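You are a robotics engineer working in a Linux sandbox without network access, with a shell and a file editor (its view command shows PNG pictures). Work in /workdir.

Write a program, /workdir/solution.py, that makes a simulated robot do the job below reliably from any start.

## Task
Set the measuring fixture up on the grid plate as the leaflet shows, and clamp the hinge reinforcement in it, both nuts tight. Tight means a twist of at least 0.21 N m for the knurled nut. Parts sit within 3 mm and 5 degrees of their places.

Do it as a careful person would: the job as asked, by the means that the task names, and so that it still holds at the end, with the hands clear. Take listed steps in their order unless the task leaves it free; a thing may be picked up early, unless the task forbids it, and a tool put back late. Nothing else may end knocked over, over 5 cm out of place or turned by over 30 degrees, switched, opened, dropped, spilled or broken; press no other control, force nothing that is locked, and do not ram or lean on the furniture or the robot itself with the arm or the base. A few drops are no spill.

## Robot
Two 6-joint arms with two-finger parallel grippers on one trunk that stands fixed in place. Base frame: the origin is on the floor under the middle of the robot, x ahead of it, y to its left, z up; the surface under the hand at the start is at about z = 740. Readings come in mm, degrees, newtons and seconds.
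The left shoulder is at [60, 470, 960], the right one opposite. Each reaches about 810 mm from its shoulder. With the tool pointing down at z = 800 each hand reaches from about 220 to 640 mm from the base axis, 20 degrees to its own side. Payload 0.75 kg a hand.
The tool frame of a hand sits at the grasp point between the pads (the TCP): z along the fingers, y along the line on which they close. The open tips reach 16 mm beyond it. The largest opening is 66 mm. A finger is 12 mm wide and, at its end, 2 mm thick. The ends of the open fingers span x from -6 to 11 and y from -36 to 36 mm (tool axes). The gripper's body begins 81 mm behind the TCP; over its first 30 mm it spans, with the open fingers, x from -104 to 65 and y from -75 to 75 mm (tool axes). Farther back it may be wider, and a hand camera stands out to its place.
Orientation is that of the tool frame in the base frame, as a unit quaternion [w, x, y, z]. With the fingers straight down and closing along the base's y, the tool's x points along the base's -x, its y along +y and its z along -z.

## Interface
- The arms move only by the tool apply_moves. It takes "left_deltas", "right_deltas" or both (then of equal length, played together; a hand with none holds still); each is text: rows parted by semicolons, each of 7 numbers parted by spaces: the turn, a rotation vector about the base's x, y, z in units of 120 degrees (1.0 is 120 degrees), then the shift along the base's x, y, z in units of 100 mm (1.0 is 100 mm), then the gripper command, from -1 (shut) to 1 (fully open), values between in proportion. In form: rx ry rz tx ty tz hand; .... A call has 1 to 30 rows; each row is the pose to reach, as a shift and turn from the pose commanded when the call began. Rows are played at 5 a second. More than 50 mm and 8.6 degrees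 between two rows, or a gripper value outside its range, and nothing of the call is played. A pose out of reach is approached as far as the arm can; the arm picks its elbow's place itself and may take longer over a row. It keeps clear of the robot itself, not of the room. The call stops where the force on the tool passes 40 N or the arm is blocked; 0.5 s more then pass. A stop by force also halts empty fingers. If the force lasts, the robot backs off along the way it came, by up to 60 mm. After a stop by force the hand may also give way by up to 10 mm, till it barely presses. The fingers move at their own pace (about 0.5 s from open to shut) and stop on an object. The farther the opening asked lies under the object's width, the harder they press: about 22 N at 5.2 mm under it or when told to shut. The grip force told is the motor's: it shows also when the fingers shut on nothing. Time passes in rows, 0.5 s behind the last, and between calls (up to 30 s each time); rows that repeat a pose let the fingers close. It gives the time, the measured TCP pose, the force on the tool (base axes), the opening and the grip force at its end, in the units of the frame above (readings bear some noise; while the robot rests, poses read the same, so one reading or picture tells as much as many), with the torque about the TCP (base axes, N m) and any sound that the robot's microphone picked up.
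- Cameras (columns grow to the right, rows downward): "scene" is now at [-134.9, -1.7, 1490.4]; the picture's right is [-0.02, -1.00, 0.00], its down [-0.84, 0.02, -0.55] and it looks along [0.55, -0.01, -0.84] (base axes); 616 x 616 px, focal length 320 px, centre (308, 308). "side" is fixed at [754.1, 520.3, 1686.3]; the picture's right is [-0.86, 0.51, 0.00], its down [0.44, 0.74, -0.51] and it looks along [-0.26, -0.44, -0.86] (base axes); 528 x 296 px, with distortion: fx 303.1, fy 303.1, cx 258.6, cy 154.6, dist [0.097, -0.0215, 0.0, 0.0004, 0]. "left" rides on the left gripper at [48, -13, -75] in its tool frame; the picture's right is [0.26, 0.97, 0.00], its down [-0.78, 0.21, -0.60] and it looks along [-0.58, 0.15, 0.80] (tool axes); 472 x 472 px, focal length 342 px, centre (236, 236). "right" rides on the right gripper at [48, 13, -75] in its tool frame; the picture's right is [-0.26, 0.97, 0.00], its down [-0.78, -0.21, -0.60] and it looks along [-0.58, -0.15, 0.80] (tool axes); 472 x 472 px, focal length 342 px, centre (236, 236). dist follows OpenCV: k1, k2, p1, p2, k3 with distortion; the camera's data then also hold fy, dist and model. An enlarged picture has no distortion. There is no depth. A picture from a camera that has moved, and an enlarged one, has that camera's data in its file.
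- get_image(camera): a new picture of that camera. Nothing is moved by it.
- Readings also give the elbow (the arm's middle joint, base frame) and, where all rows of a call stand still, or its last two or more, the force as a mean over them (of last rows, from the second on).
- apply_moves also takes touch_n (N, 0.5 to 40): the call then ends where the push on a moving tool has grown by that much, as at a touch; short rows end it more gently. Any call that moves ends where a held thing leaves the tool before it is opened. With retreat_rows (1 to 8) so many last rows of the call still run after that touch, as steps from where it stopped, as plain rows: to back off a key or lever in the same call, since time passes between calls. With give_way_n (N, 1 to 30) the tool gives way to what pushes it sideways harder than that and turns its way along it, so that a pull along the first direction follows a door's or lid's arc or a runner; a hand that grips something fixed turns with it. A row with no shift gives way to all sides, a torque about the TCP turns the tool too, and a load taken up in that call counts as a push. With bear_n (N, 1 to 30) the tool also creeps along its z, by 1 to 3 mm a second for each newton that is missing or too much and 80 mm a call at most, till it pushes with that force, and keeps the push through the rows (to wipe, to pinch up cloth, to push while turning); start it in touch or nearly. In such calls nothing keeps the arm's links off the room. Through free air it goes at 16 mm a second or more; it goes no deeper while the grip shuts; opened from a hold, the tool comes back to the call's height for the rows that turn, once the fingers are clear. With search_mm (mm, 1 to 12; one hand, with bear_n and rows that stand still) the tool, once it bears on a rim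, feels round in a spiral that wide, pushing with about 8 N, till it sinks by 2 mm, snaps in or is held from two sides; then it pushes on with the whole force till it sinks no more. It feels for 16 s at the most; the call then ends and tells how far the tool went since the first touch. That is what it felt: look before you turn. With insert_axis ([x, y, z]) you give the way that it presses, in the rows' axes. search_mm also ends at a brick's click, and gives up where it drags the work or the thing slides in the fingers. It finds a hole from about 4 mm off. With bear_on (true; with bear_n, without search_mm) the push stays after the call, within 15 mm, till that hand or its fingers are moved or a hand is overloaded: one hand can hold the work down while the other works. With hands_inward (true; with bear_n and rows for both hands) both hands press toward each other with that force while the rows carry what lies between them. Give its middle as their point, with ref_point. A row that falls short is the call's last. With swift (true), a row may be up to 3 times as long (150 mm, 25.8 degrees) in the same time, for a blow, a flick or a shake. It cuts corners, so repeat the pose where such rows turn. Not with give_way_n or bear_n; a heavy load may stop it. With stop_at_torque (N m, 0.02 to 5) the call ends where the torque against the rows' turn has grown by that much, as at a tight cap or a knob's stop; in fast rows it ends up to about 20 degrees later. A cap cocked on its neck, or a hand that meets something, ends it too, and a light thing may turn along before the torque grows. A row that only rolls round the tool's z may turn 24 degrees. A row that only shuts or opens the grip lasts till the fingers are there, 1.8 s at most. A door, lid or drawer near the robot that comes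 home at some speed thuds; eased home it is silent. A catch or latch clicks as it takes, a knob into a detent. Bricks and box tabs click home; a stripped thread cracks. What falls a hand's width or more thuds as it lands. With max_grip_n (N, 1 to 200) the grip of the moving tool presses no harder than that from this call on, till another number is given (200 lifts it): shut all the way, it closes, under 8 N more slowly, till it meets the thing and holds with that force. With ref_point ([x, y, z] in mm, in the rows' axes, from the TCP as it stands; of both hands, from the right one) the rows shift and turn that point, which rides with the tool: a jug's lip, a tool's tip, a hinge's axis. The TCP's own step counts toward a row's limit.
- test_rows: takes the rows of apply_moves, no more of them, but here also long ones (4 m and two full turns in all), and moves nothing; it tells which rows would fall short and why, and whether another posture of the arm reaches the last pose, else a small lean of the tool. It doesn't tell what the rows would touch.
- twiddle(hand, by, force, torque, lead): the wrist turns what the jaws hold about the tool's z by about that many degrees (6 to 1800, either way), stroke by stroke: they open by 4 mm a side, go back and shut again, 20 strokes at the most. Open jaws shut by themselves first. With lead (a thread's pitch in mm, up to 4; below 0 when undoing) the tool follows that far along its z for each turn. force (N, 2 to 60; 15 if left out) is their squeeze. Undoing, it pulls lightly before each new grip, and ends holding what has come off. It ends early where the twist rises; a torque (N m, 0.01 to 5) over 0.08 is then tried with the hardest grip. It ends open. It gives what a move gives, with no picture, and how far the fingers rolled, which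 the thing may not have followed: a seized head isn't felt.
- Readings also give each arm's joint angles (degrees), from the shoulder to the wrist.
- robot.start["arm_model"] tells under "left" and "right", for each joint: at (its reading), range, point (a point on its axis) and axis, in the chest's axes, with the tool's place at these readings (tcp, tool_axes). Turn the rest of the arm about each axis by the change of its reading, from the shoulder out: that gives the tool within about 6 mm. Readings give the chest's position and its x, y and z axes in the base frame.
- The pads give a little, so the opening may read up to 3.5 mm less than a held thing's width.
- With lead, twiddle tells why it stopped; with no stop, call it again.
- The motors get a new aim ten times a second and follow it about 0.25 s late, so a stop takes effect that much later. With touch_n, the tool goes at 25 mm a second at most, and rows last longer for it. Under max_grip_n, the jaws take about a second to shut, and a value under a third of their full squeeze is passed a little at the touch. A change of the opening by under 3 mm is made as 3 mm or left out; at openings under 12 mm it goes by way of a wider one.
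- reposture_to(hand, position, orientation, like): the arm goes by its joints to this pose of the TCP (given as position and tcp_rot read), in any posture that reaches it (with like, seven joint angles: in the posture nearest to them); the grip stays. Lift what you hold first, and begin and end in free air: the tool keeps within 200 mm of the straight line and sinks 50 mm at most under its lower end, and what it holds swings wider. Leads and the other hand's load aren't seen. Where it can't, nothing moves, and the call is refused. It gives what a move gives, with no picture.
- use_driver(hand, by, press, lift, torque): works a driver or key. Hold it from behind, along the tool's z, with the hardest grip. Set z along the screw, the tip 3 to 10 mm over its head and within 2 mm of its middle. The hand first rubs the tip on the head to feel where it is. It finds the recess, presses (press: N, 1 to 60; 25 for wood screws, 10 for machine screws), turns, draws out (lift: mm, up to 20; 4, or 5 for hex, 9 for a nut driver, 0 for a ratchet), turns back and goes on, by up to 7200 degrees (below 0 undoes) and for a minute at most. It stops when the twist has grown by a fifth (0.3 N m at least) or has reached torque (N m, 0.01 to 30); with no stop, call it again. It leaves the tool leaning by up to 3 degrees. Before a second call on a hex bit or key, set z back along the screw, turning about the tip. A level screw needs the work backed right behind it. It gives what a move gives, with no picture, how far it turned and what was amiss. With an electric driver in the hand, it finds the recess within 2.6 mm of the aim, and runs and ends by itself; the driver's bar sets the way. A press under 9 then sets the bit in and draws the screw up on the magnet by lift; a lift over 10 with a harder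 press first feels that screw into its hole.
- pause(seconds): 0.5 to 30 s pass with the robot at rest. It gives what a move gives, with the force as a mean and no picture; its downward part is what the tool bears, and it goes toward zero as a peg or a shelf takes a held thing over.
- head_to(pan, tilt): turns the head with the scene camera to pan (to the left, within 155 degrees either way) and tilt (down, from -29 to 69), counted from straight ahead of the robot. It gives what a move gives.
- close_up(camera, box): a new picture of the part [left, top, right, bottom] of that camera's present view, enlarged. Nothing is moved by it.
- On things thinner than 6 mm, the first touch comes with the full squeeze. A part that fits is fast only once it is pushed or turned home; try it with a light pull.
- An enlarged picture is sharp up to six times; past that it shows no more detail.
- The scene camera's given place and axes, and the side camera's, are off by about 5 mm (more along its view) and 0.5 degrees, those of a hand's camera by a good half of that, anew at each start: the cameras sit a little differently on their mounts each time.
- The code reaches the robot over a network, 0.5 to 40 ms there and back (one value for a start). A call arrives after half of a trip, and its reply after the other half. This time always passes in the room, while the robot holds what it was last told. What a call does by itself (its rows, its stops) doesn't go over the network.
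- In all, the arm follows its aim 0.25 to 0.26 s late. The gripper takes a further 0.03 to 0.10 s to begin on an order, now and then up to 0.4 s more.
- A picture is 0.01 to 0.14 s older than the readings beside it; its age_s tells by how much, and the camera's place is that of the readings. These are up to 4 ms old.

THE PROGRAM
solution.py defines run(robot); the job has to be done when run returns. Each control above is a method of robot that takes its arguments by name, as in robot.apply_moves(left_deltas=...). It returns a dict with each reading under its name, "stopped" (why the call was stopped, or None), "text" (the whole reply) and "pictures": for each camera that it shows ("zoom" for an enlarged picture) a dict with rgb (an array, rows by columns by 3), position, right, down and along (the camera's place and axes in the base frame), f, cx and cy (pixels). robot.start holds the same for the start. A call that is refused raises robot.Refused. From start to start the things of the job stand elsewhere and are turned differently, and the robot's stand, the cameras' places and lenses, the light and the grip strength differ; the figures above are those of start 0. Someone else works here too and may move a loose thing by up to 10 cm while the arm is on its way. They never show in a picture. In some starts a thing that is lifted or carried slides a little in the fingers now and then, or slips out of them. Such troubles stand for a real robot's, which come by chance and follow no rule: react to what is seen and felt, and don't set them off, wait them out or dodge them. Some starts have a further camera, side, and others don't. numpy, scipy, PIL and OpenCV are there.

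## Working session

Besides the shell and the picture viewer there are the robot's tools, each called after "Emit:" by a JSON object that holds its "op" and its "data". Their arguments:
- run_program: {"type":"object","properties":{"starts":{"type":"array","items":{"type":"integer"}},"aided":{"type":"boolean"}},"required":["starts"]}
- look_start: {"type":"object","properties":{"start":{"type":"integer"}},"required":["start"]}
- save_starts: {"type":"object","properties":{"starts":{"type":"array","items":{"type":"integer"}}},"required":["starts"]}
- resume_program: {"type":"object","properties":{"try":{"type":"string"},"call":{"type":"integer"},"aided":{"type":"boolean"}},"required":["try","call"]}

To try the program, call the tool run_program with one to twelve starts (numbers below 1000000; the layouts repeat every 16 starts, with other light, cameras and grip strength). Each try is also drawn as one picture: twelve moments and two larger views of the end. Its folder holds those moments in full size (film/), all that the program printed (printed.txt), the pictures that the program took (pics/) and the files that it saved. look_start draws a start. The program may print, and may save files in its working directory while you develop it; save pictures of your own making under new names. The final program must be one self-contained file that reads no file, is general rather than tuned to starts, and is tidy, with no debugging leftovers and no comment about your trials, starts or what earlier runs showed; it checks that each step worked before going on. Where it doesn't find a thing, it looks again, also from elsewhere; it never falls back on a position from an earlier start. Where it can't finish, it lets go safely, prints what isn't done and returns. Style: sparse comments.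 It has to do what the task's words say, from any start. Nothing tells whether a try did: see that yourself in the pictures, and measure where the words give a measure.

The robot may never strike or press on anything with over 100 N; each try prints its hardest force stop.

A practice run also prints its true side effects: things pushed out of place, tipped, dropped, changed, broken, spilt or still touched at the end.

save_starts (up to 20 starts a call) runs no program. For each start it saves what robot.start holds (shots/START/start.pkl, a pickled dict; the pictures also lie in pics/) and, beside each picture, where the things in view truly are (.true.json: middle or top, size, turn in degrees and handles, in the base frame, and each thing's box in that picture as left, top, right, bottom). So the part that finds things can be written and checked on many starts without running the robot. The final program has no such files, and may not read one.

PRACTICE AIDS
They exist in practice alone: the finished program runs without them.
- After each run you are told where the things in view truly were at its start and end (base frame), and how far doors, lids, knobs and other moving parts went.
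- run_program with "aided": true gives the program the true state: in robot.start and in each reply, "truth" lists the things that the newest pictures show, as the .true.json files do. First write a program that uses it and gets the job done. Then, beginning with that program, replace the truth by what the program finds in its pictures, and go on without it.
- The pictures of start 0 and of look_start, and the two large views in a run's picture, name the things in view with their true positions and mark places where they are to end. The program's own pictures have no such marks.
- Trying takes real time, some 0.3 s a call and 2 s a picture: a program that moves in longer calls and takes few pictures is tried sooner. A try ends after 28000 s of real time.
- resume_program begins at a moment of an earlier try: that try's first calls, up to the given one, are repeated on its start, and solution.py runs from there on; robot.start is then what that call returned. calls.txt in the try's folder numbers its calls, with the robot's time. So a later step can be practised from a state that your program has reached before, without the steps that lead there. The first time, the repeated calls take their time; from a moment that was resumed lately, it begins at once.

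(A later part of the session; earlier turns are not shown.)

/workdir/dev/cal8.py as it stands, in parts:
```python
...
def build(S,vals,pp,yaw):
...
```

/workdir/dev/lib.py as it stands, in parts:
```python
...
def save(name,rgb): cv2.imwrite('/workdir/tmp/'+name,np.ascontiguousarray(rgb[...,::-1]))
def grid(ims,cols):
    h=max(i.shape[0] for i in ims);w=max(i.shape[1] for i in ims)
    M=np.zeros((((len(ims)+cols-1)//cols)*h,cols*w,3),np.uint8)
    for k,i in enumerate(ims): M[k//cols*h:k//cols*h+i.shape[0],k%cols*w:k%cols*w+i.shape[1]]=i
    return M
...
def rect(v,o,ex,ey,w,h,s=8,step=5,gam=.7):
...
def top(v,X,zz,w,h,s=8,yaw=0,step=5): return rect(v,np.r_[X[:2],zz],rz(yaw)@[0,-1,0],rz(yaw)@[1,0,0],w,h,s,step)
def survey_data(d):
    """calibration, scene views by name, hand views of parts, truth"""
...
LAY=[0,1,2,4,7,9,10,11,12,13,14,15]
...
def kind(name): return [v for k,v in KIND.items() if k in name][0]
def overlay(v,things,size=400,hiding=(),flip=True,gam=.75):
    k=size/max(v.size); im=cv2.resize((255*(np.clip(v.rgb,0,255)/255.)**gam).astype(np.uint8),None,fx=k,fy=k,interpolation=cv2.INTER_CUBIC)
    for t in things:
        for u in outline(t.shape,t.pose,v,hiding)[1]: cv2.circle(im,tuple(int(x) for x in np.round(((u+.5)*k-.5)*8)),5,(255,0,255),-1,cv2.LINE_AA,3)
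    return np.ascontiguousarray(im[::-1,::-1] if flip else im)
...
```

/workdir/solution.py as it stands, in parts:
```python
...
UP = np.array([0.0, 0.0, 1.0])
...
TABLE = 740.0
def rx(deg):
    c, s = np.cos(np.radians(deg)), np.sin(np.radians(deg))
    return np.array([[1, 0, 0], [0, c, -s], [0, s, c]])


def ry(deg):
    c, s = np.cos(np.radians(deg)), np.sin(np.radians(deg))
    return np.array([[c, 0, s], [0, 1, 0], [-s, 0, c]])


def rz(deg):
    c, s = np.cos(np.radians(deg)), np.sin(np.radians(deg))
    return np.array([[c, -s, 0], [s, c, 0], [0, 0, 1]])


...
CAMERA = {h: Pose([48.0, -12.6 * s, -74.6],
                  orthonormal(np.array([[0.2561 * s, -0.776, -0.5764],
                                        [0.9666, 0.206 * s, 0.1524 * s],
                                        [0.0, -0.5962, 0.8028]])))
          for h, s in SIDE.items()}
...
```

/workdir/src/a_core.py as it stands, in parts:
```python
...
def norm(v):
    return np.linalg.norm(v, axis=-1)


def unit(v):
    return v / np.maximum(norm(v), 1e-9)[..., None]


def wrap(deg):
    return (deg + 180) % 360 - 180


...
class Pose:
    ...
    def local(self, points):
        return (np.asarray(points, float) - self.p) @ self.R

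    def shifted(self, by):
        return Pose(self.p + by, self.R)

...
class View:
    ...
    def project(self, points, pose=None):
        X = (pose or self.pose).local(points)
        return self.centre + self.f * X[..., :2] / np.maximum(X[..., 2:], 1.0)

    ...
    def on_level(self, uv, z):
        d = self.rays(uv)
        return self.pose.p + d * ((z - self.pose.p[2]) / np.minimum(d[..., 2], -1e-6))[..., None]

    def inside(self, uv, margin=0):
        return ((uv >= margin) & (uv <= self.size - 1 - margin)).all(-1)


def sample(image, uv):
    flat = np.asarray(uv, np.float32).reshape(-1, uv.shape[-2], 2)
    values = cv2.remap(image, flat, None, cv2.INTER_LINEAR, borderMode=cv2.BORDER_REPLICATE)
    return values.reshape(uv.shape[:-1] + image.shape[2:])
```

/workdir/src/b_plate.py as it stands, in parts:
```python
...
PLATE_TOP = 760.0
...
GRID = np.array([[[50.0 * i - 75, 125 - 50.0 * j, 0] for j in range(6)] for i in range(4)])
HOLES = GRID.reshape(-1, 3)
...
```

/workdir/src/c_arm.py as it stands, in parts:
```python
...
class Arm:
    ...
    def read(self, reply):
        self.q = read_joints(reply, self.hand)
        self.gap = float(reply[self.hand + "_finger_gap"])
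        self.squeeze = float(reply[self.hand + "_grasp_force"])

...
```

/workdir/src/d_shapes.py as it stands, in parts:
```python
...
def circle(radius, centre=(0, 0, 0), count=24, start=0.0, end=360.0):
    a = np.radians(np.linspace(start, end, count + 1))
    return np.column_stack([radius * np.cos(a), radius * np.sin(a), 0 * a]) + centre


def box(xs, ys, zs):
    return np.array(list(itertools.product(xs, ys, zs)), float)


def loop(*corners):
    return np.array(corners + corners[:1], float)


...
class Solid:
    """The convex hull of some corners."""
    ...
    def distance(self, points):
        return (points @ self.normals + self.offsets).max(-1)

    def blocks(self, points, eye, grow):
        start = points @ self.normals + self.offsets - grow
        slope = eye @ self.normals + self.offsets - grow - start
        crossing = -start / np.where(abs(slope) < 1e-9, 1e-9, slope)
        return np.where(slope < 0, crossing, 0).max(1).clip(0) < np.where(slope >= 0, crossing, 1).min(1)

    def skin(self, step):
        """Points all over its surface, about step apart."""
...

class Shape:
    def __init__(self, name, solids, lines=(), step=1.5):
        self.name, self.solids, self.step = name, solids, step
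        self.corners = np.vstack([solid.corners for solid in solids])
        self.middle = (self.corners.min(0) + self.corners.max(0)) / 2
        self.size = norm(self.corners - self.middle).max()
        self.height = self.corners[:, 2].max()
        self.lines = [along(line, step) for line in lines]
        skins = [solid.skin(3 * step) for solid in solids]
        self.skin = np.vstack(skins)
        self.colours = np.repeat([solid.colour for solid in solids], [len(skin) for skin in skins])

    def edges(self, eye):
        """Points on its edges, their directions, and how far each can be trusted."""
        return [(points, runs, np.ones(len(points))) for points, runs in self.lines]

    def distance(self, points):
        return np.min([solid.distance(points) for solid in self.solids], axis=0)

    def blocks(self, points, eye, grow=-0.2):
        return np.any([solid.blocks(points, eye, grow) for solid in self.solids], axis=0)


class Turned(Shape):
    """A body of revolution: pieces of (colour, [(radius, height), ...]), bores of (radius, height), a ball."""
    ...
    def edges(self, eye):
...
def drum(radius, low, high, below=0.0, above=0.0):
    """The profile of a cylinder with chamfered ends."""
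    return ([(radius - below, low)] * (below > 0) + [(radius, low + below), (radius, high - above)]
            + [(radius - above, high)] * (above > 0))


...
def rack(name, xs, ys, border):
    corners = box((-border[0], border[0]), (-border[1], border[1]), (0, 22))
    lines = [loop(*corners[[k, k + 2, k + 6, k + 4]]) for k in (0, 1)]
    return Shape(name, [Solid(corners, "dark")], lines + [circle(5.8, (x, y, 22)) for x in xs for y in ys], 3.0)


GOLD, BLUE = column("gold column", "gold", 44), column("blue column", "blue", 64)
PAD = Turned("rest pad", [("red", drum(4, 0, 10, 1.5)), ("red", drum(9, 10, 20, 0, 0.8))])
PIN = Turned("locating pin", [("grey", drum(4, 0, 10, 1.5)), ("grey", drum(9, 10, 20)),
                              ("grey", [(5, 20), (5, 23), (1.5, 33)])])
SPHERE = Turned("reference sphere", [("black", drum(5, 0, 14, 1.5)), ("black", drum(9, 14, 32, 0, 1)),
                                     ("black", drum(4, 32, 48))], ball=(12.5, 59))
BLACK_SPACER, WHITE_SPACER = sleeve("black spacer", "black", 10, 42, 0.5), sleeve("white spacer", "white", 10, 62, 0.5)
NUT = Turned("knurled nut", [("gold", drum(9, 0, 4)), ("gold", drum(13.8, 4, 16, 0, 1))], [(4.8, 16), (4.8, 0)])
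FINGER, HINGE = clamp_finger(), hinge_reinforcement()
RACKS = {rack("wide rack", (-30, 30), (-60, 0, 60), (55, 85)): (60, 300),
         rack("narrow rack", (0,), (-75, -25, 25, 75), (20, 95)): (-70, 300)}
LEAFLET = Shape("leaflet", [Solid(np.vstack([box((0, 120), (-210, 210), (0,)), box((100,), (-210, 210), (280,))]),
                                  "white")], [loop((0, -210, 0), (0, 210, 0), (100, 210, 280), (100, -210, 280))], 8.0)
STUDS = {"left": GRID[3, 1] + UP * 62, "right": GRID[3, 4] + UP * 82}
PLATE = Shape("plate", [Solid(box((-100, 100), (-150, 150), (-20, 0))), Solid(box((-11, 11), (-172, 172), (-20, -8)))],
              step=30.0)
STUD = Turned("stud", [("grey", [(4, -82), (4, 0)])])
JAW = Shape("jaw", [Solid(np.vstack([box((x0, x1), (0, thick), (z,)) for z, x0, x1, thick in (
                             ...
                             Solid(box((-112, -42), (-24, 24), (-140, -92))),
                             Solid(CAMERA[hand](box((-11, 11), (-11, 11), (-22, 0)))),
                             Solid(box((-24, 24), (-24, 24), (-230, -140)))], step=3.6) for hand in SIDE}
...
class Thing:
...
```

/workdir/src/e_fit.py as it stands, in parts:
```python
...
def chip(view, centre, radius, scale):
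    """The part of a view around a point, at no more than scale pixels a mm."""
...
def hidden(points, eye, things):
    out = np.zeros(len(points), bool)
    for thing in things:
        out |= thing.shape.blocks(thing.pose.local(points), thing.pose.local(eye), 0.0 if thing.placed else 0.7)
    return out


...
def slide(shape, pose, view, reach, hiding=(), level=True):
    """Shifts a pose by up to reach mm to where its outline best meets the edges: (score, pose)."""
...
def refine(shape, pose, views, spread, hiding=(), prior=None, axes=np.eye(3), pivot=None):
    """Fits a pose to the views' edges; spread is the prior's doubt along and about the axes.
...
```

View /workdir/tmp/a.png

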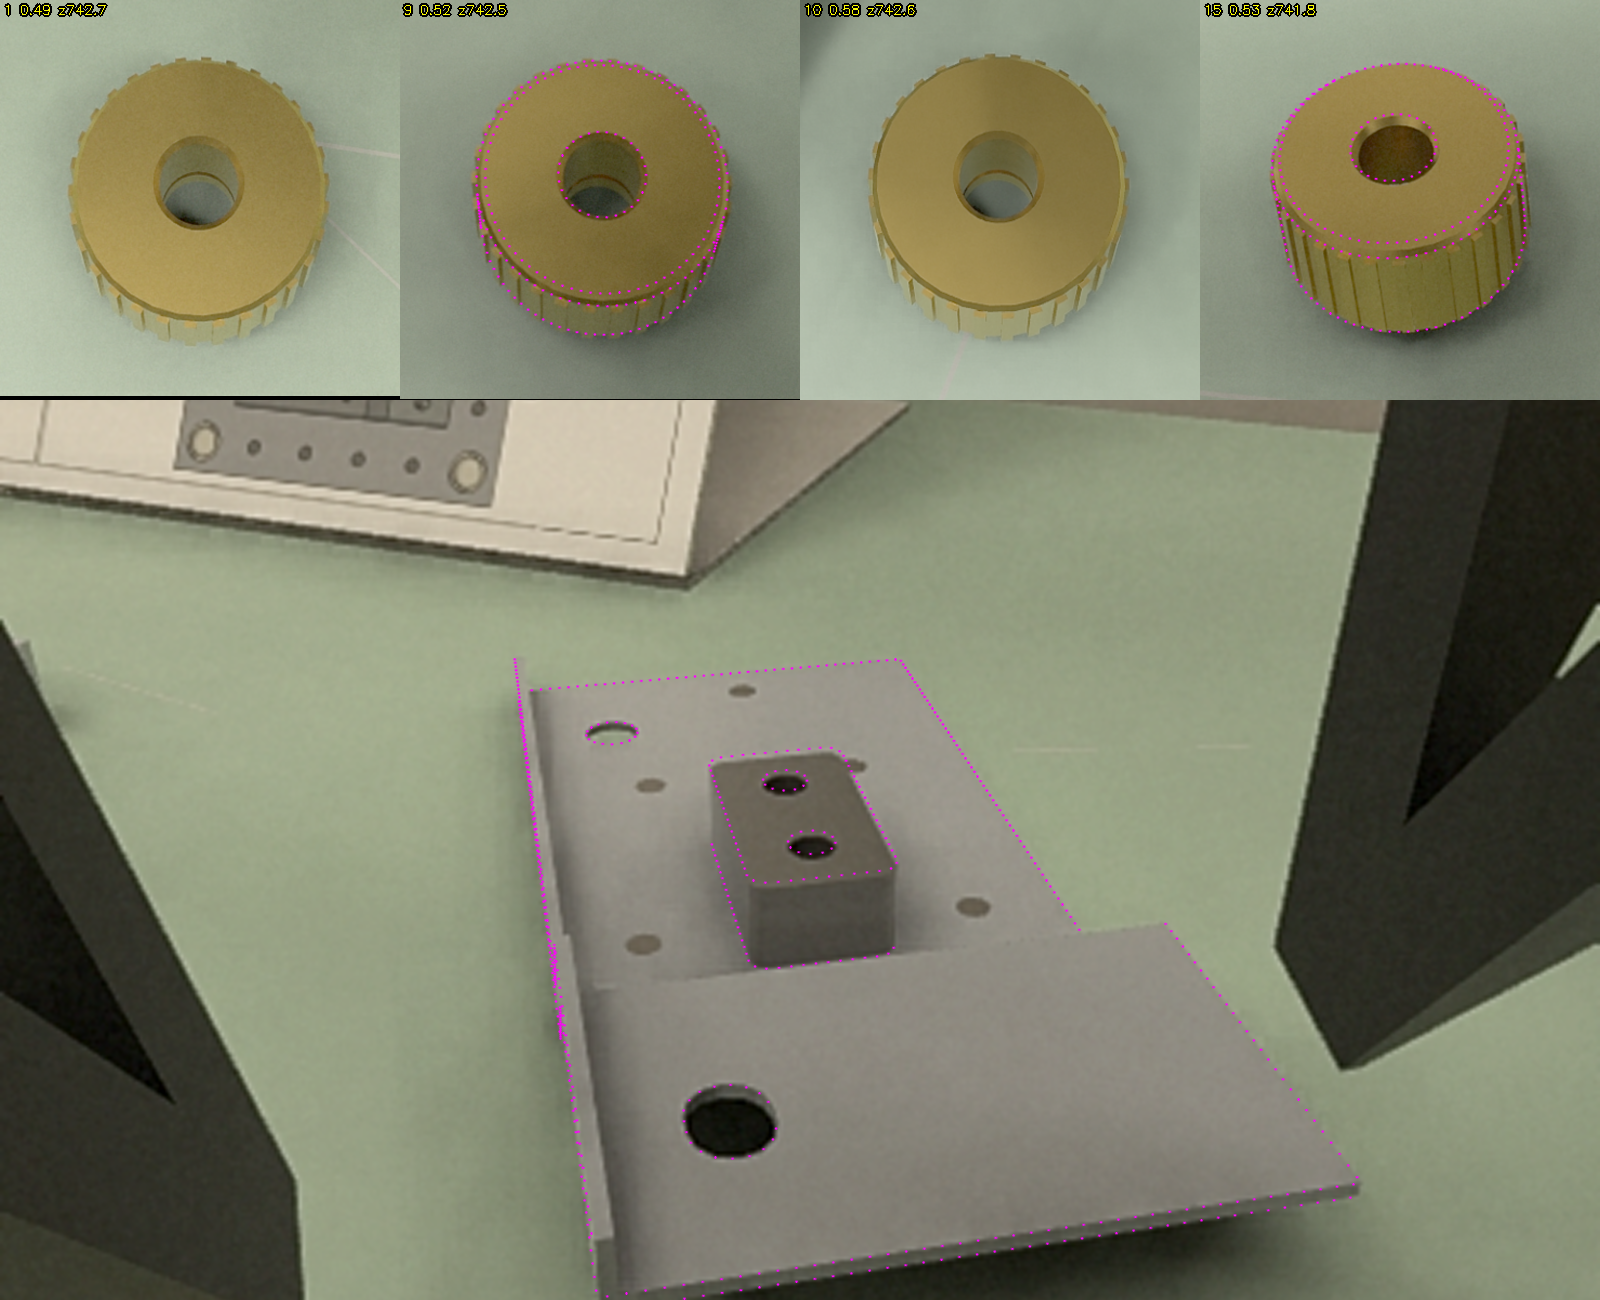

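```bash
cd /workdir/dev; cat > dims.py <<'E'
from lib import *
def tune(build,x,data,steps=(.5,.25,.12),spread=(5,5,.4,.1,.1,5)):
    x=np.array(x,float)
    def sc(x):
        sh=build(*x); return np.mean([refine(sh,p,[c],spread)[1] for c,p in data])
    best=sc(x); print('start',round(best,3))
    for st in steps:
        for rep in range(2):
            for i in range(len(x)):
                for d in (st,-st):
                    y=x.copy(); y[i]+=d; s=sc(y)
                    if s>best+1e-3: best,x=s,y; break
    print(x,round(best,3)); return x
if __name__=='__main__':
  D={}
  for L in LAY:
    cal,S,H,T=survey_data(L)
    for v in H:
        if v.info[0]=='part' and v.info[3]['tilt']==0 and v.info[3]['foot_top_z'][0]==740:
            t=v.info[3]; sh=kind(t['name']); X=np.array(t['centre'])
            R=rz(t['yaw']+90); p=Pose([*(X-R@sh.middle)[:2],740],R)
            c=chip(v,X,sh.size+12,1.6); s,p=slide(sh,p,c,12)
            c=chip(v,p(sh.middle),sh.size+3,8); q,s,_=refine(sh,p,[c],[5,5,.3,.1,.1,5]); q2,s2,_=refine(sh,q,[c],[5,5,3,.1,.1,5])
            D.setdefault(sh.name,[]).append((c,Pose([*q.p[:2],740],q.R))); D.setdefault(sh.name+' z',[]).append((round(s2,2),round(q2.p[2]-740,1)))
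  for k in D:
    if k.endswith(' z'): print(k,np.array(D[k]).T.tolist())
  tune(lambda R,zl,Rt,ch,b,top:Turned('n',[("gold", drum(9, 0, zl)), ("gold", [(R,zl),(R,top-ch),(Rt,top)])], [(b, top)]),[13.9,3.5,13.2,1,5,16],D['knurled nut'])
  def hinge(W,L,b0,b1,H,F,bx,by,bc,bh,t):
    bends = [(L, 0), (b0, 0), (b1, H), (-L, H)]
    solids = [Solid([(x, y, z + dz) for x in xs for y, z in pair for dz in (0, top)])
              for pair in zip(bends, bends[1:]) for xs, top in (((-W, W), t), ((-W, -W+2), F))]
    block = [np.vstack([circle(3, ((bx-3) * a, bc + (by-3) * b, z), 3, start, start + 90)
                        for a, b, start in ((1, 1, 0), (-1, 1, 90), (-1, -1, 180), (1, -1, 270))] + [[[bx, bc+by-3, z]]])
             for z in (t, bh)]
    lines = [np.array([(x, y, z + dz) for y, z in bends], float) for x, dz in ((W, 0), (W, t), (-W, 0), (-W, F))]
    lines += [np.array([(-W, y, z + dz), (W, y, z + dz)], float) for y, z in bends[::3] for dz in (0, t)]
    lines += block + [circle(5.3, (-25, -75, H+t)), circle(5.3, (-25, 75, t))] + [circle(3.8, (0, y, bh)) for y in (bc-11, bc+11)]
    return Shape("hinge reinforcement", solids + [Solid(np.vstack(block), "dark")], lines, 2.0)
  tune(hinge,[43,100,-25,-45,20,10,12,22,6,18,2],D['hinge reinforcement'],steps=(1,.5),spread=(5,5,1,.3,.3,5))
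E
time python3 dims.py
```

```text
blue column z [[0.88, 0.87, 0.88, 0.72, 0.76, 0.79], [1.2, 0.5, 0.3, -0.2, -0.3, -0.3]]
rest pad z [[0.89, 0.87, 0.88, 0.88, 0.9, 0.86, 0.85], [-0.0, 0.4, 0.2, 0.5, 0.1, -0.0, -0.2]]
reference sphere z [[0.75, 0.72, 0.82, 0.87, 0.67], [-0.4, -0.2, -0.5, -0.7, -0.2]]
gold column z [[0.84, 0.74, 0.84, 0.77], [0.4, 0.1, 0.4, -0.2]]
black spacer z [[0.88, 0.92, 0.89, 0.89, 0.9], [-0.3, -0.1, -0.5, -0.5, -0.2]]
clamp finger z [[0.93, 0.93, 0.95, 0.95, 0.96, 0.75, 0.91, 0.95, 0.93, 0.91, 0.79], [-0.3, 0.1, -0.0, 0.1, -0.0, -0.0, -0.0, 0.4, 0.2, -0.1, -0.4]]
hinge reinforcement z [[0.51, 0.35, 0.74, 0.43, 0.64], [-0.8, 0.1, -0.0, -0.4, -0.3]]
locating pin z [[0.79, 0.78, 0.72, 0.74, 0.76, 0.75, 0.67, 0.85], [0.3, 0.1, 0.5, 0.5, 0.8, 0.3, 0.2, 0.3]]
knurled nut z [[0.36, 0.52, 0.57, 0.6], [1.6, 2.5, 2.6, 1.6]]
white spacer z [[0.83, 0.85, 0.79, 0.68], [0.9, -0.2, 0.2, 0.1]]
start 0.519
[13.78  3.88 13.95  0.87  5.   15.38] 0.598
start 0.558
[ 43. 101. -26. -45.  20.   9.  12.  22.   6.  17.   2.] 0.616
real	0m13.121s
user	0m16.742s
sys	0m0.360s
```

```bash
cd /workdir/dev; python3 - <<'E'
import re
p='/workdir/src/d_shapes.py'; s=open(p).read()
s=s.replace('''NUT = Turned("knurled nut", [("gold", drum(9, 0, 4)), ("gold", drum(13.8, 4, 16, 0, 1))], [(4.8, 16), (4.8, 0)])''','''NUT = Turned("knurled nut", [("brass", drum(9, 0, 4)), ("brass", drum(14, 4, 15.7))], [(5, 15.7), (5, 0)])''')
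open(p,'w').write(s)
E
cat > col.py <<'E'
from lib import *
C={}
def feat(rgb):
    l=np.log(rgb+6.); return np.stack([l[...,0]-l[...,1],l[...,2]-l[...,1],l.mean(-1)],-1)
for L in LAY:
    cal,S,H,T=survey_data(L); tiles=S['tile']
    tab=np.median(np.vstack([sample(v.rgb,v.project(np.array([[x,y,740] for x in range(260,800,30) for y in range(-500,500,30)],float))[None])[0][v.inside(v.project(np.array([[x,y,740] for x in range(260,800,30) for y in range(-500,500,30)],float)))] for v in tiles]),axis=0)
    v=S['plate2'][0]; pl=np.median(sample(v.rgb,v.project(cal.plate(HOLES+[25,25,0]))[None])[0],axis=0)
    print(L,'table',tab,'plate-table',feat(pl)-feat(tab),end=' | ')
    off=[]
    for t in T:
        if t['tilt']: continue
        sh=kind(t['name']); X=np.array(t['centre']); R=rz(t['yaw']+90); p=Pose(X-R@sh.middle,R)
        v=max(tiles,key=lambda v:min(v.project(X).min(),616-v.project(X).max()))
        c=chip(v,X,sh.size+12,1.6); s,p=slide(sh,p,c,10); p,s,_=refine(sh,p,[chip(v,X,sh.size+12,5)],[5,5,.3,.1,.1,5]); off.append(s)
        eye=p.local(v.pose.p); pts=sh.skin; ok=~sh.blocks(pts,eye); 
        uv=v.project(p(pts[ok])); f=feat(sample(v.rgb,uv[None])[0].astype(float))-feat(tab)
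        for col in set(sh.colours): 
            m=sh.colours[ok]==col
            if m.sum()>3: C.setdefault((sh.name,col),[]).append(np.median(f[m],axis=0))
    print(np.percentile(off,[0,10,50]))
for k,v in C.items(): v=np.array(v); print(k,len(v),np.median(v,0),v.min(0),v.max(0))
E
python3 col.py
```

```text
0 table [132. 146. 121.] plate-table [ 0.07  0.09 -0.02] | [0.51 0.58 0.72]
1 table [136. 152. 125.] plate-table [ 0.09  0.11 -0.01] | [0.6  0.61 0.72]
2 table [116. 132. 109.] plate-table [ 0.09  0.11 -0.02] | [0.63 0.68 0.78]
4 table [119. 136. 123.] plate-table [ 0.09  0.12 -0.04] | [0.53 0.65 0.79]
7 table [117. 128. 105.] plate-table [ 0.1   0.14 -0.05] | [0.5  0.55 0.74]
9 table [131. 150. 124.] plate-table [ 0.1   0.13 -0.05] | [0.62 0.7  0.78]
10 table [141. 159. 134.] plate-table [ 0.09  0.12 -0.03] | [0.68 0.7  0.77]
11 table [123. 130.  99.] plate-table [ 0.11  0.14 -0.05] | [0.58 0.6  0.7 ]
12 table [112.  128.5 113. ] plate-table [ 0.07  0.1  -0.02] | [0.53 0.61 0.68]
13 table [124. 132. 106.] plate-table [ 0.09  0.11 -0.01] | [0.23 0.4  0.78]
14 table [131. 151. 127.] plate-table [ 0.09  0.12 -0.06] | [0.63 0.64 0.73]
15 table [134. 151. 130.] plate-table [ 0.1   0.14 -0.05] | [0.57 0.61 0.75]
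('gold column', np.str_('grey')) 21 [-0.01 -0.07 -0.66] [-0.04 -0.17 -0.83] [ 0.11 -0.03 -0.54]
('gold column', np.str_('gold')) 23 [ 0.24 -0.53 -0.52] [ 0.21 -0.69 -0.86] [ 0.29 -0.37 -0.44]
('locating pin', np.str_('grey')) 22 [ 0.03  0.02 -0.2 ] [ 0.01 -0.   -0.3 ] [ 0.12  0.11 -0.13]
('rest pad', np.str_('red')) 23 [ 0.52 -0.04 -0.74] [ 0.41 -0.06 -0.81] [ 0.74 -0.01 -0.65]
('blue column', np.str_('grey')) 20 [-0.04 -0.01 -0.69] [-0.47 -0.05 -0.97] [-0.01  0.65 -0.59]
('blue column', np.str_('blue')) 20 [-0.29  0.49 -0.7 ] [-0.39  0.31 -0.86] [-0.19  0.58 -0.5 ]
('reference sphere', np.str_('black')) 22 [-0.01 -0.02 -1.61] [-0.03 -0.05 -1.76] [ 0.01  0.   -1.37]
('reference sphere', np.str_('white')) 22 [0.09 0.05 0.13] [0.08 0.03 0.02] [0.12 0.07 0.18]
('hinge reinforcement', np.str_('grey')) 12 [ 0.04  0.09 -0.26] [-0.01 -0.01 -0.34] [ 0.08  0.13 -0.13]
('hinge reinforcement', np.str_('dark')) 12 [ 0.1   0.09 -0.72] [ 0.08  0.07 -0.75] [ 0.11  0.11 -0.55]
('black spacer', np.str_('black')) 12 [-0.01 -0.03 -1.4 ] [-0.03 -0.04 -1.68] [ 0.02 -0.   -1.31]
('clamp finger', np.str_('orange')) 24 [ 0.68 -0.66 -0.61] [ 0.49 -0.91 -0.75] [ 0.75 -0.3  -0.46]
('white spacer', np.str_('white')) 12 [ 0.08  0.01 -0.08] [ 0.05 -0.02 -0.12] [ 0.09  0.04 -0.05]
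('knurled nut', np.str_('brass')) 12 [ 0.21 -0.66 -0.78] [ 0.19 -0.73 -0.87] [ 0.24 -0.59 -0.64]
```

```bash
cd /workdir/dev; cat > leaf.py <<'E'
from lib import *
from dims import tune
def leaf(w,h,d,z0): return Shape("leaflet", [Solid(np.vstack([box((0, 120), (-w, w), (0,)), box((d,), (-w, w), (h,))]),"white")], [loop((0, -w, z0), (0, w, z0), (d, w, h), (d, -w, h))], 8.0)
D=[];ims=[]
for L in LAY:
    cal,S,H,T=survey_data(L); v=S['scene'][0]; sh=leaf(210,280,100,3)
    c=chip(v,cal.plate([240,0,100]),450,1.6)
    s,p=max((slide(sh,cal.plate*Pose([190,0,-20],rz(y)),c,160) for y in range(-12,13,2)),key=lambda r:r[0])
    p,s2,_=refine(sh,p,[c],[10,10,.3,.1,.1,3]); print(L,round(s,2),round(s2,2),cal.plate.local(p.p),round(p.yaw,1)); D.append((c,p))
x=tune(leaf,[210,280,100,3],D,steps=(6,3,1.5),spread=(10,10,.3,.1,.1,3))
for c,p in D[:4]:
    sh=leaf(*x); p,s,_=refine(sh,p,[c],[10,10,.3,.1,.1,3]); ims.append(overlay(c,[Thing(sh,p)],500,flip=False))
save('a.png',grid(ims,4)[:330])
E
time python3 leaf.py
```

```text
0 0.78 0.6 [168.58  27.13 -19.94] 0.9
1 0.77 0.44 [232.47  90.62 -20.  ] -5.9
2 0.78 0.63 [237.   -33.22 -19.9 ] 0.2
4 0.74 0.56 [231.73 -21.75 -19.98] 3.2
7 0.83 0.66 [229.9   59.18 -19.94] 4.5
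9 0.77 0.47 [232.62  -4.9  -20.01] -1.4
10 0.8 0.68 [230.12  50.83 -19.95] -7.5
11 0.82 0.64 [214.67  31.36 -19.93] -2.8
12 0.83 0.62 [206.72  53.8  -19.93] -1.6
13 0.83 0.48 [210.72 -34.42 -20.01] -4.3
14 0.75 0.51 [218.42 -19.48 -20.  ] -0.3
15 0.74 0.52 [238.23  -4.49 -20.01] 2.0
start 0.573
[208.5 278.5 104.5   3. ] 0.595
real	0m3.844s
user	0m3.954s
sys	0m0.349s
```

View /workdir/tmp/a.png

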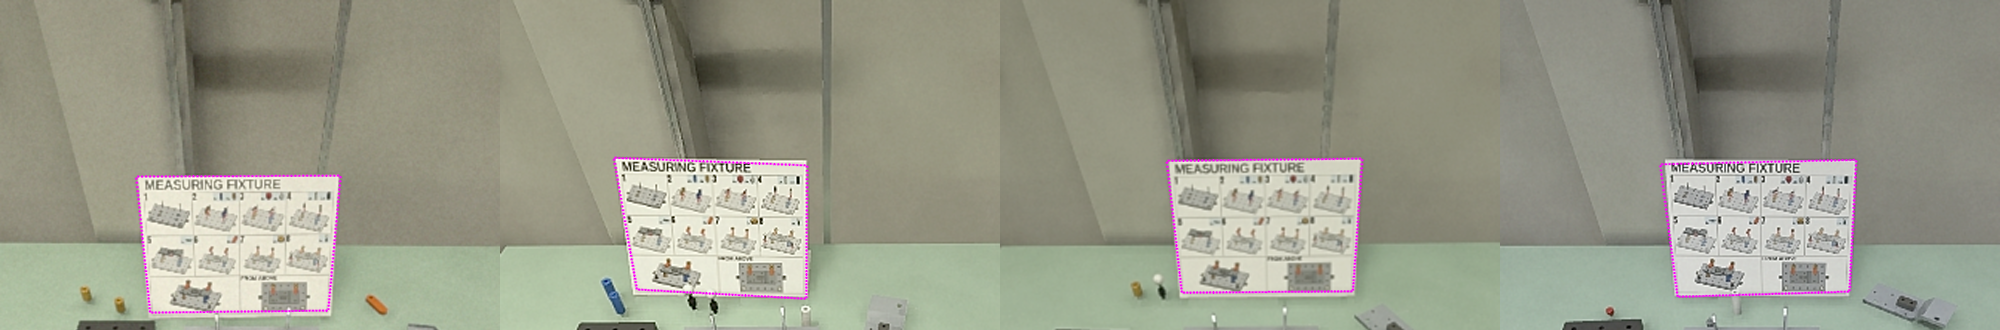

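```bash
cd /workdir/dev; cat > leaf.py <<'E'
from lib import *
from dims import tune
def leaf(w,h,d,z0): return Shape("leaflet", [Solid(np.vstack([box((0, 120), (-w, w), (0,)), box((d,), (-w, w), (h,))]),"white")], [loop((0, -w, z0), (0, w, z0), (d, w, h), (d, -w, h))], 8.0)
rows=[]
for L in LAY:
    cal,S,H,T=survey_data(L); v=S['scene'][0]; sh=leaf(210,285,105,1)
    s,p=max((slide(sh,cal.plate*Pose([190,0,-20],rz(y)),chip(v,cal.plate([240,0,100]),450,1.6),160) for y in range(-12,13,1)),key=lambda r:r[0])
    z=S['leaflet'][0]
    if L in (0,2,4,14):
        ex=p.R@[0,-1,0]; ey=p.R@unit(np.array([105,0,285.]))
        rows.append(np.vstack([rect(z,p.p,ex,ey,(-230,-130),(260,330),4,10),rect(z,p.p,ex,ey,(-230,-130),(-25,25),4,10)]))
save('a.png',grid(rows,4))
E
time python3 leaf.py
```

```text
real	0m3.196s
user	0m3.562s
sys	0m0.148s
```

View /workdir/tmp/a.png

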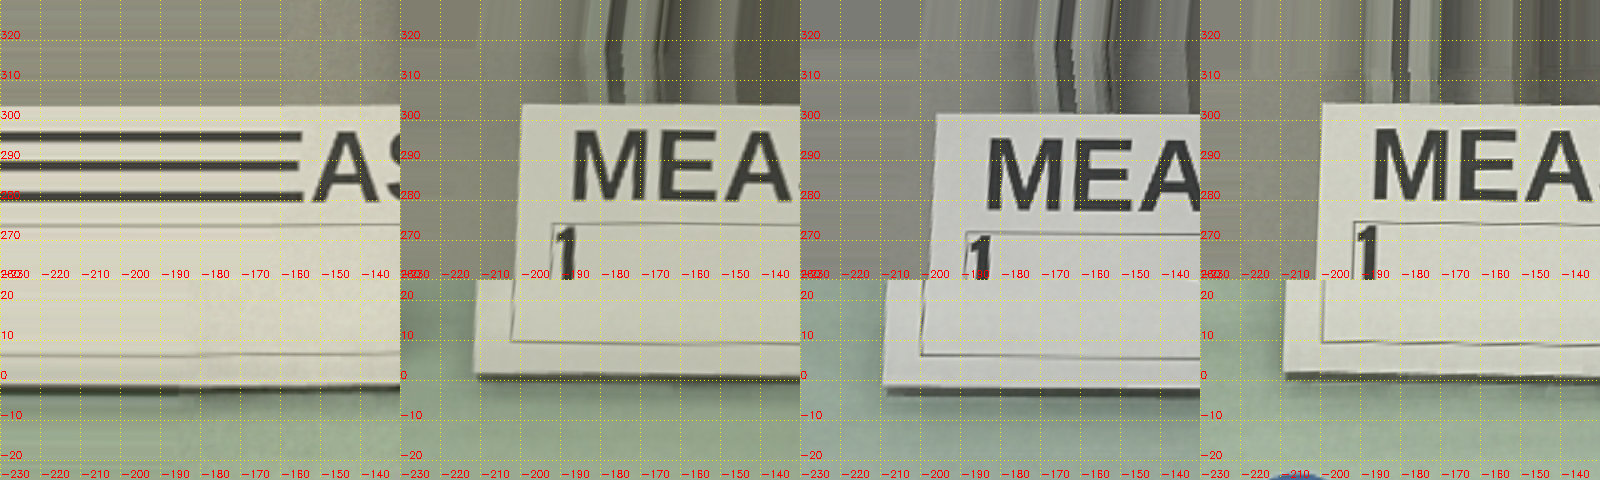

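```bash
cd /workdir; python3 - <<'E'
p='src/d_shapes.py'; s=open(p).read()
a=s.index('LEAFLET = '); b=s.index('STUDS = ')
s=s[:a]+'''LEAFLET = Shape("leaflet", [Solid(np.vstack([box((-3, 160), (-210, 210), (0,)), box((148,), (-210, 210), (260,))]), "white")],
                [loop((-3, -210, 0), (-3, 210, 0), (148, 210, 260), (148, -210, 260))], 8.0)
'''+s[b:]
s=s.replace('''                             Solid(CAMERA[hand](box((-11, 11), (-11, 11), (-22, 0)))),''','''                             Solid(CAMERA[hand](box((-8.5, 8.5), (-8.5, 8.5), (-17, 0)))),''')
s=s.replace('''STUDS = {''','''PARTS = {GOLD: 2, BLUE: 2, PAD: 2, PIN: 2, BLACK_SPACER: 1, WHITE_SPACER: 1, HINGE: 1, FINGER: 2, NUT: 2, SPHERE: 2}
PEGS = {GOLD: 14, BLUE: 14, SPHERE: 14, PAD: 10, PIN: 10}
REVERSIBLE = (BLACK_SPACER, WHITE_SPACER, FINGER)
STUDS = {''')
s=s.replace('''    return Shape(name, [Solid(corners, "dark")], lines + [circle(5.8, (x, y, 22)) for x in xs for y in ys], 3.0)''','''    shape = Shape(name, [Solid(corners, "black")], lines + [circle(5.8, hole) for hole in box(xs, ys, (22,))], 3.0)
    shape.holes = box(xs, ys, (22,))
    return shape''')
s=s.replace('''class Shape:
    def __init__''','''class Shape:
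    holes = np.zeros((0, 3))

    def __init__''')
s=s.replace('''STUD = Turned(''','''PLATE.holes = HOLES
STUD = Turned(''')
s=s.replace('''        self.colours = np.repeat(''','''        self.colours = np.repeat(''')
open(p,'w').write(s)
E
cat > src/f_find.py <<'E'


# ---------------------------------------------------------------- finding things

# Log colour against the plate's grey (red over green, blue over green, brightness), and its scatter.
TONES = {"gold": ((0.15, -0.65, -0.5), (0.07, 0.2, 0.3)), "brass": ((0.12, -0.75, -0.6), (0.08, 0.25, 0.45)),
         "red": ((0.5, -0.16, -0.7), (0.17, 0.1, 0.3)), "blue": ((-0.38, 0.37, -0.67), (0.12, 0.15, 0.3)),
         "orange": ((0.59, -0.75, -0.58), (0.15, 0.25, 0.3)), "black": ((-0.07, -0.1, -1.5), (0.1, 0.13, 0.35)),
         "white": ((0, -0.07, 0.05), (0.045, 0.06, 0.18)), "grey": ((-0.04, -0.06, -0.25), (0.07, 0.09, 0.22)),
         "dark": ((0, -0.03, -0.75), (0.07, 0.1, 0.3))}
TELLING = {GOLD: ["gold"], BLUE: ["blue"], PAD: ["red"], PIN: ["grey"], BLACK_SPACER: ["black"], WHITE_SPACER: ["white"],
           HINGE: ["dark", "grey"], FINGER: ["orange"], NUT: ["brass"], SPHERE: ["black", "white"]}


def tones(rgb):
    logs = np.log(np.asarray(rgb, np.float32) + 6)
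    return np.stack([logs[..., 0] - logs[..., 1], logs[..., 2] - logs[..., 1], logs.mean(-1)], -1)


def plate_tone(view, plate):
    uv = view.project(plate(GRID[:3, 1:].reshape(-1, 3) + [25, 25, 0]))
    return np.median(tones(sample(view.rgb, uv[None]))[0][view.inside(uv)], axis=0)


def likeness(tone, colour):
    mean, scatter = TONES[colour]
    return 1 / (1 + (norm((tone - mean) / scatter) / 3) ** 4)


def colour_match(shape, pose, view, hiding=()):
    """How well the view has the shape's colours where this pose puts them, from 0 to 1."""
    points = pose(shape.skin + 0.15 * (shape.skin * [0, 0, 1] - shape.skin) * isinstance(shape, Turned))
    uv = view.project(points)
    shows = (~shape.blocks(shape.skin, pose.local(view.pose.p)) & view.inside(uv)
             & ~hidden(points, view.pose.p, hiding))
    tone = tones(sample(view.rgb, uv[None]))[0] - view.grey
    picks = [(colour, shows & (shape.colours == colour)) for colour in TELLING.get(shape, shape.colours[:1])]
    return min([np.percentile(likeness(tone[pick], colour), 40) for colour, pick in picks if pick.sum() > 3] or [0])


def resting(shape, R, xy, level):
    """The pose with these axes in which the shape rests on a level, its middle over xy."""
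    return Pose([*(np.asarray(xy)[:2] - (R @ shape.middle)[:2]), level - (shape.corners @ R[2]).min()], R)


def lying(shape):
    return ry(85.6 if shape is SPHERE else 90)


def stances(shape):
    """The ways in which a part can rest on a flat top."""
    if shape is HINGE:
        return [rz(yaw) for yaw in range(0, 360, 6)]
    if shape is FINGER:
        return [rz(yaw) @ R for yaw in range(0, 360, 10) for R in (np.eye(3), rx(90))]
    ends = [np.eye(3)] + [rx(180)] * (shape in (GOLD, BLUE, PAD, NUT))
    return ends + [rz(yaw) @ lying(shape) for yaw in range(0, 180 if shape in REVERSIBLE else 360, 12)]


def level_under(point, things):
    tops = [thing.pose.p[2] + thing.shape.height for thing in things if len(thing.shape.holes)]
    return max([TABLE] + [top for top, thing in zip(tops, [t for t in things if len(t.shape.holes)])
                          if thing.distance(np.r_[point[:2], top - 1]) < 0])


def paint(mask, view, thing, grow):
    for solid in thing.shape.solids:
        points = thing.pose(solid.corners)
        if view.pose.local(points)[:, 2].min() > 5:
            hull = cv2.convexHull(view.project(points).round().astype(np.int32))
            cv2.fillConvexPoly(mask, hull, 1)
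            cv2.polylines(mask, [hull], True, 1, max(1, int(2 * grow)))


def seeds(view, shapes, known):
    """Pixels at which something of a shape's colour stands out that no known thing accounts for."""
    scale = view.f / max(norm(view.on_level(view.size / 2, TABLE) - view.pose.p), 100)
    factor = min(1.0, 0.7 / scale)
    small = copy.copy(view)
    small.rgb = cv2.resize(view.rgb, None, fx=factor, fy=factor, interpolation=cv2.INTER_AREA)
    small.f, small.centre, scale = view.f * factor, (view.centre + 0.5) * factor - 0.5, scale * factor
    tone = cv2.GaussianBlur(tones(small.rgb), (0, 0), 0.7)
    odd = np.clip(norm((tone - tones(cv2.medianBlur(small.rgb, int(70 * scale) | 1))) / [0.04, 0.05, 0.09]) - 1, 0, 1)
    mask = np.zeros(odd.shape, np.uint8)
    for thing in known:
        for hole in thing.pose(thing.shape.holes):
            cv2.fillConvexPoly(mask, small.project(circle(6.5, hole)).round().astype(np.int32), 1)
        if not len(thing.shape.holes):
            paint(mask, small, thing, 2.5 * scale)
    floor = small.on_level(np.dstack(np.meshgrid(np.arange(odd.shape[1]), np.arange(odd.shape[0]))), TABLE)
    odd *= (mask == 0) & (floor[..., 0] > 205) & (floor[..., 0] < 930) & (abs(floor[..., 1]) < 740)
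    for shape in shapes:
        blobs = cv2.GaussianBlur((odd * likeness(tone - view.grey, TELLING[shape][0])).astype(np.float32), (0, 0), 6 * scale)
        peaks = (blobs == cv2.dilate(blobs, np.ones((int(24 * scale) | 1,) * 2))) & (blobs > 0.2)
        for row, col in np.argwhere(peaks):
            yield shape, (np.array([col, row]) + 0.5) / factor - 0.5


def judge(shape, pose, view, known, spread=(5, 5, 0.3, 0.2, 0.2, 5)):
    """Sharpens a pose in a view, and rates it by edges and colour."""
    if isinstance(shape, Turned) and 45 < pose.lean < 135:
        spread = (*spread[:5], 8)
    part = chip(view, pose(shape.middle), shape.size + 6, 2.5 if shape.size > 60 else 5)
    near = [thing for thing in known if norm(thing.middle - pose(shape.middle)) < thing.shape.size + shape.size + 150]
    pose, score, _ = refine(shape, pose, [part], spread, near)
    return Thing(shape, pose, score * colour_match(shape, pose, part, near))


def explain(shape, pixel, view, known):
    """The best pose of a shape that shows at about this pixel."""
    level = level_under(view.on_level(pixel, PLATE_TOP + 10), known)
    key = shape.skin[shape.colours == TELLING[shape][0]].mean(0)
    centre = view.on_level(pixel, level + 15)
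    near = [thing for thing in known if thing.distance(centre) < shape.size + 70]
    part, found = chip(view, centre, 1.3 * shape.size + 25, 1.0 if shape is HINGE else 1.6), []
    poses = [resting(shape, R, centre, level) for R in stances(shape)]
    for pose in poses:
        found.append(slide(shape, pose.shifted(view.on_level(pixel, pose(key)[2]) - pose(key)), part,
                           10 + 0.15 * shape.size, near))
    for hole in np.vstack([thing.pose(thing.shape.holes) for thing in known]) if shape in PEGS else ():
        pose = Pose(hole - UP * PEGS[shape])
        if norm(view.on_level(pixel, pose(key)[2]) - pose(key)) < 20:
            score, pose = slide(shape, pose, part, 2, near)
            found.append((score + 0.1, pose))
    best = sorted(found, key=lambda item: -item[0])[:6]
    rated = [judge(shape, pose, view, known) for score, pose in best if score > 0.75 * best[0][0] > 0.15]
    return max(rated, key=lambda thing: thing.score, default=Thing(shape, poses[0], 0.0))


def overlaps(a, b, depth=2.5):
    return (norm(a.middle - b.middle) < a.shape.size + b.shape.size
            and min(a.distance(b.pose(b.shape.skin)).min(), b.distance(a.pose(a.shape.skin)).min()) < -depth)


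def discover(views, wanted, known, least=0.33):
    """Finds the wanted shapes (a list with repeats) among the known things."""
    wanted, found, rated = list(wanted), [], []
    for view in views:
        for shape, pixel in seeds(view, set(wanted), known):
            point = view.on_level(pixel, TABLE + 15)
            if view is max(views, key=lambda v: min(*v.project(point), *(v.size - v.project(point))) / v.f):
                rated.append((explain(shape, pixel, view, known), view))
    while rated:
        thing, view = rated.pop(int(np.argmax([thing.score * thing.shape.size ** 0.1 for thing, _ in rated])))
        if thing.score < least or thing.shape not in wanted or any(overlaps(thing, other) for other in found):
            continue
        thing.score = min(thing.score, judge(thing.shape, thing.pose, view, known + found).score + 0.1)
        if thing.score >= least and share_shown(thing, view, known + found) > 0.3:
            found.append(thing)
            wanted.remove(thing.shape)
    return found


def share_shown(thing, view, hiding):
    """The share of a thing's outline that lies in the view and that nothing hides."""
    whole = thing.shape.edges(thing.pose.local(view.pose.p))
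    points = np.vstack([part[0] for part in whole])
    points = thing.pose(points[~thing.shape.blocks(points, thing.pose.local(view.pose.p))])
    return np.mean(view.inside(view.project(points), 3) & ~hidden(points, view.pose.p, hiding))


def locate(shape, near, view, reach, yaws):
    """Finds a big thing that stands within reach of a pose."""
    part = chip(view, near(shape.middle), shape.size + reach, 1.0)
    tried = [slide(shape, near * Pose(R=rz(yaw)), part, reach) for yaw in yaws]
    pose = max(tried, key=lambda item: item[0])[1]
    pose, score, _ = refine(shape, pose, [part], (10, 10, 0.3, 0.1, 0.1, 3))
    return Thing(shape, pose, score)
E
cat > dev/s1.py <<'E'
from lib import *
import time
out={}
for L in (map(int,sys.argv[1:]) if sys.argv[1:] else LAY):
    cal,S,H,T=survey_data(L); t0=time.time()
    g=plate_tone(S['plate2'][0],cal.plate)
    for k in S:
        for v in S[k]: v.grey=g
    known=[Thing(PLATE,cal.plate,placed=True)]+[Thing(STUD,cal.plate*Pose(p),placed=True) for p in STUDS.values()]
    known.append(locate(LEAFLET,cal.plate*Pose([190,0,-20]),S['scene'][0],160,np.arange(-12,13,1.)))
    for sh,xy in RACKS.items():
        p=cal.plate*Pose([*xy,-20]); v=max(S['tile'],key=lambda v:min(*v.project(p.p),*(v.size-v.project(p.p))))
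        known.append(locate(sh,p,v,30,range(-8,9,2)))
    F=discover(S['tile'],[s for s,n in PARTS.items() for _ in range(n)],known)
    print(L,'%.1fs'%(time.time()-t0),len(F),[round(float(k.score),2) for k in known[3:]],'low',[(f.shape.name,round(float(f.score),2)) for f in sorted(F,key=lambda f:f.score)[:2]],end=' ')
    for t in T:
        c=[f for f in F if f.shape is kind(t['name'])]
        f=min(c,key=lambda f:norm(f.middle-t['centre'])) if c else None
        if f is None or norm(f.middle-t['centre'])>10 or abs(f.pose.lean-t['tilt'])>12 or (f.shape in(FINGER,HINGE) and abs(wrap(f.pose.yaw-90-t['yaw']))>4): print('\n   BAD',t['name'],t['centre'],t['tilt'],t['yaw'],f and (f.middle,round(f.pose.lean),round(f.pose.yaw),f.score),end='')
    print(); out[L]=[(k.shape.name,k.pose.p,k.pose.R,k.placed) for k in known+F]
if not sys.argv[1:]: pickle.dump(out,open('/workdir/tmp/layouts.pkl','wb'))
E
cd dev; python3 s1.py
```

```text
Still running in the background as job /tmp/bash_jobs.1000/cd7e3210e0d4 (pid 2626).
```

```bash
cat /tmp/bash_jobs.1000/cd7e3210e0d4/stdout; kill -- -$(cat /tmp/bash_jobs.1000/cd7e3210e0d4/pid); cd /workdir/dev; cat > s2.py <<'E'
from lib import *
import time
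cal,S,H,T=survey_data(14)
g=plate_tone(S['plate2'][0],cal.plate)
known=[Thing(PLATE,cal.plate,placed=True)]+[Thing(STUD,cal.plate*Pose(p),placed=True) for p in STUDS.values()]
for v in S['tile'][5:7]:
    v.grey=g; t=time.time(); sd=list(seeds(v,PARTS,known)); print(time.time()-t,[(s.name[:9],sum(x[0] is s for x in sd)) for s in PARTS])
for s in (PIN,HINGE):
    t=time.time(); explain(s,[x[1] for x in sd if x[0] is s][0],v,known); print(time.time()-t)
print({s.name:len(s.skin) for s in PARTS})
E
timeout 200 python3 s2.py
```

```text
0.04882311820983887 [('gold colu', 20), ('blue colu', 6), ('rest pad', 26), ('locating ', 42), ('black spa', 22), ('white spa', 33), ('hinge rei', 35), ('clamp fin', 11), ('knurled n', 34), ('reference', 22)]
0.04769420623779297 [('gold colu', 16), ('blue colu', 3), ('rest pad', 28), ('locating ', 33), ('black spa', 35), ('white spa', 21), ('hinge rei', 32), ('clamp fin', 7), ('knurled n', 32), ('reference', 35)]
0.07788610458374023
0.305178165435791
{'gold column': 440, 'blue column': 636, 'rest pad': 168, 'locating pin': 232, 'black spacer': 460, 'white spacer': 636, 'hinge reinforcement': 968, 'clamp finger': 224, 'knurled nut': 360, 'reference sphere': 623}
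```

```bash
cd /workdir; python3 - <<'E'
p='src/f_find.py'; s=open(p).read()
s=s.replace("return 1 / (1 + (norm((tone - mean) / scatter) / 3) ** 4)","return 1 / (1 + (norm((tone - mean) / scatter) / 2.4) ** 8)")
a=s.index("    odd = np.clip(norm"); b=s.index("    for shape in shapes:\n        blobs")
s=s[:a]+'''    floor = small.on_level(np.dstack(np.meshgrid(np.arange(tone.shape[1]), np.arange(tone.shape[0]))), TABLE)
    free = ((floor[..., 0] > 205) & (floor[..., 0] < 930) & (abs(floor[..., 1]) < 740)).astype(np.uint8)
    tops = np.zeros_like(free)
    for thing in known:
        paint(free, small, thing, 2.5 * scale, 0)
    for thing in known:
        if len(thing.shape.holes):
            corners = thing.shape.solids[0].corners
            rim = thing.pose(corners[corners[:, 2] == thing.shape.height] * [0.96, 0.97, 1])
            cv2.fillConvexPoly(tops, cv2.convexHull(small.project(rim).round().astype(np.int32)), 1)
            for hole in thing.pose(thing.shape.holes):
                cv2.fillConvexPoly(tops, small.project(circle(7, hole)).round().astype(np.int32), 0)
    for thing in known:
        if not len(thing.shape.holes):
            paint(tops, small, thing, 2.5 * scale, 0)
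    ground = tones(cv2.medianBlur(small.rgb, int(45 * scale) | 1))
    bare = np.median(tone[free > 0], axis=0) if free.any() else 0
    odd = (np.clip(norm((tone - bare) / [0.04, 0.05, 0.5]) - 1, 0, 1) * free
           + np.clip(norm((tone - ground) / [0.06, 0.08, 0.07]) - 1, 0, 1) * tops)
'''+s[b:]
s=s.replace('''def paint(mask, view, thing, grow):''','''def paint(mask, view, thing, grow, value):''').replace("cv2.fillConvexPoly(mask, hull, 1)","cv2.fillConvexPoly(mask, hull, value)").replace("True, 1, max(1, int(2 * grow)))","True, value, max(1, int(2 * grow)))")
open(p,'w').write(s)
E
cd dev; cat > s2.py <<'E'
from lib import *
import time
cal,S,H,T=survey_data(int(sys.argv[1]))
g=plate_tone(S['plate2'][0],cal.plate)
known=[Thing(PLATE,cal.plate,placed=True)]+[Thing(STUD,cal.plate*Pose(p),placed=True) for p in STUDS.values()]
t=time.time();known.append(locate(LEAFLET,cal.plate*Pose([190,0,-20]),S['scene'][0],160,np.arange(-12,13,1.)))
for sh,xy in RACKS.items():
    p=cal.plate*Pose([*xy,-20]); v=max(S['tile'],key=lambda v:min(*v.project(p.p),*(v.size-v.project(p.p))))
    known.append(locate(sh,p,v,30,range(-8,9,2)))
print(time.time()-t,[k.score for k in known])
ims=[]
for v in S['tile'][::-1]:
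    v.grey=g; sd=list(seeds(v,PARTS,known)); im=overlay(v,known[3:],400,flip=False); print([sum(x[0] is s for x in sd) for s in PARTS])
    for s,u in sd: cv2.putText(im,str(list(PARTS).index(s)),(int(u[0]*400/616)+list(PARTS).index(s)*0-4,int(u[1]*400/616)+4),0,.45,(255,255,0),1)
    ims.append(im)
save('a.png',grid(ims,4)[:680])
E
timeout 200 python3 s2.py 14
```

```text
0.16434240341186523 [1.0, 1.0, 1.0, np.float64(0.5798014318757048), np.float64(0.8967364582274427), np.float64(0.787939645106518)]
[0, 0, 4, 13, 9, 6, 15, 0, 4, 9]
[6, 2, 0, 6, 6, 6, 6, 2, 6, 6]
[6, 4, 1, 5, 2, 7, 5, 4, 6, 2]
[0, 0, 0, 3, 4, 3, 7, 3, 0, 4]
[0, 0, 1, 13, 24, 5, 24, 0, 2, 24]
[5, 0, 1, 13, 11, 3, 13, 2, 5, 11]
[5, 2, 1, 9, 9, 4, 13, 4, 5, 9]
[0, 0, 0, 4, 14, 2, 12, 2, 0, 14]
```

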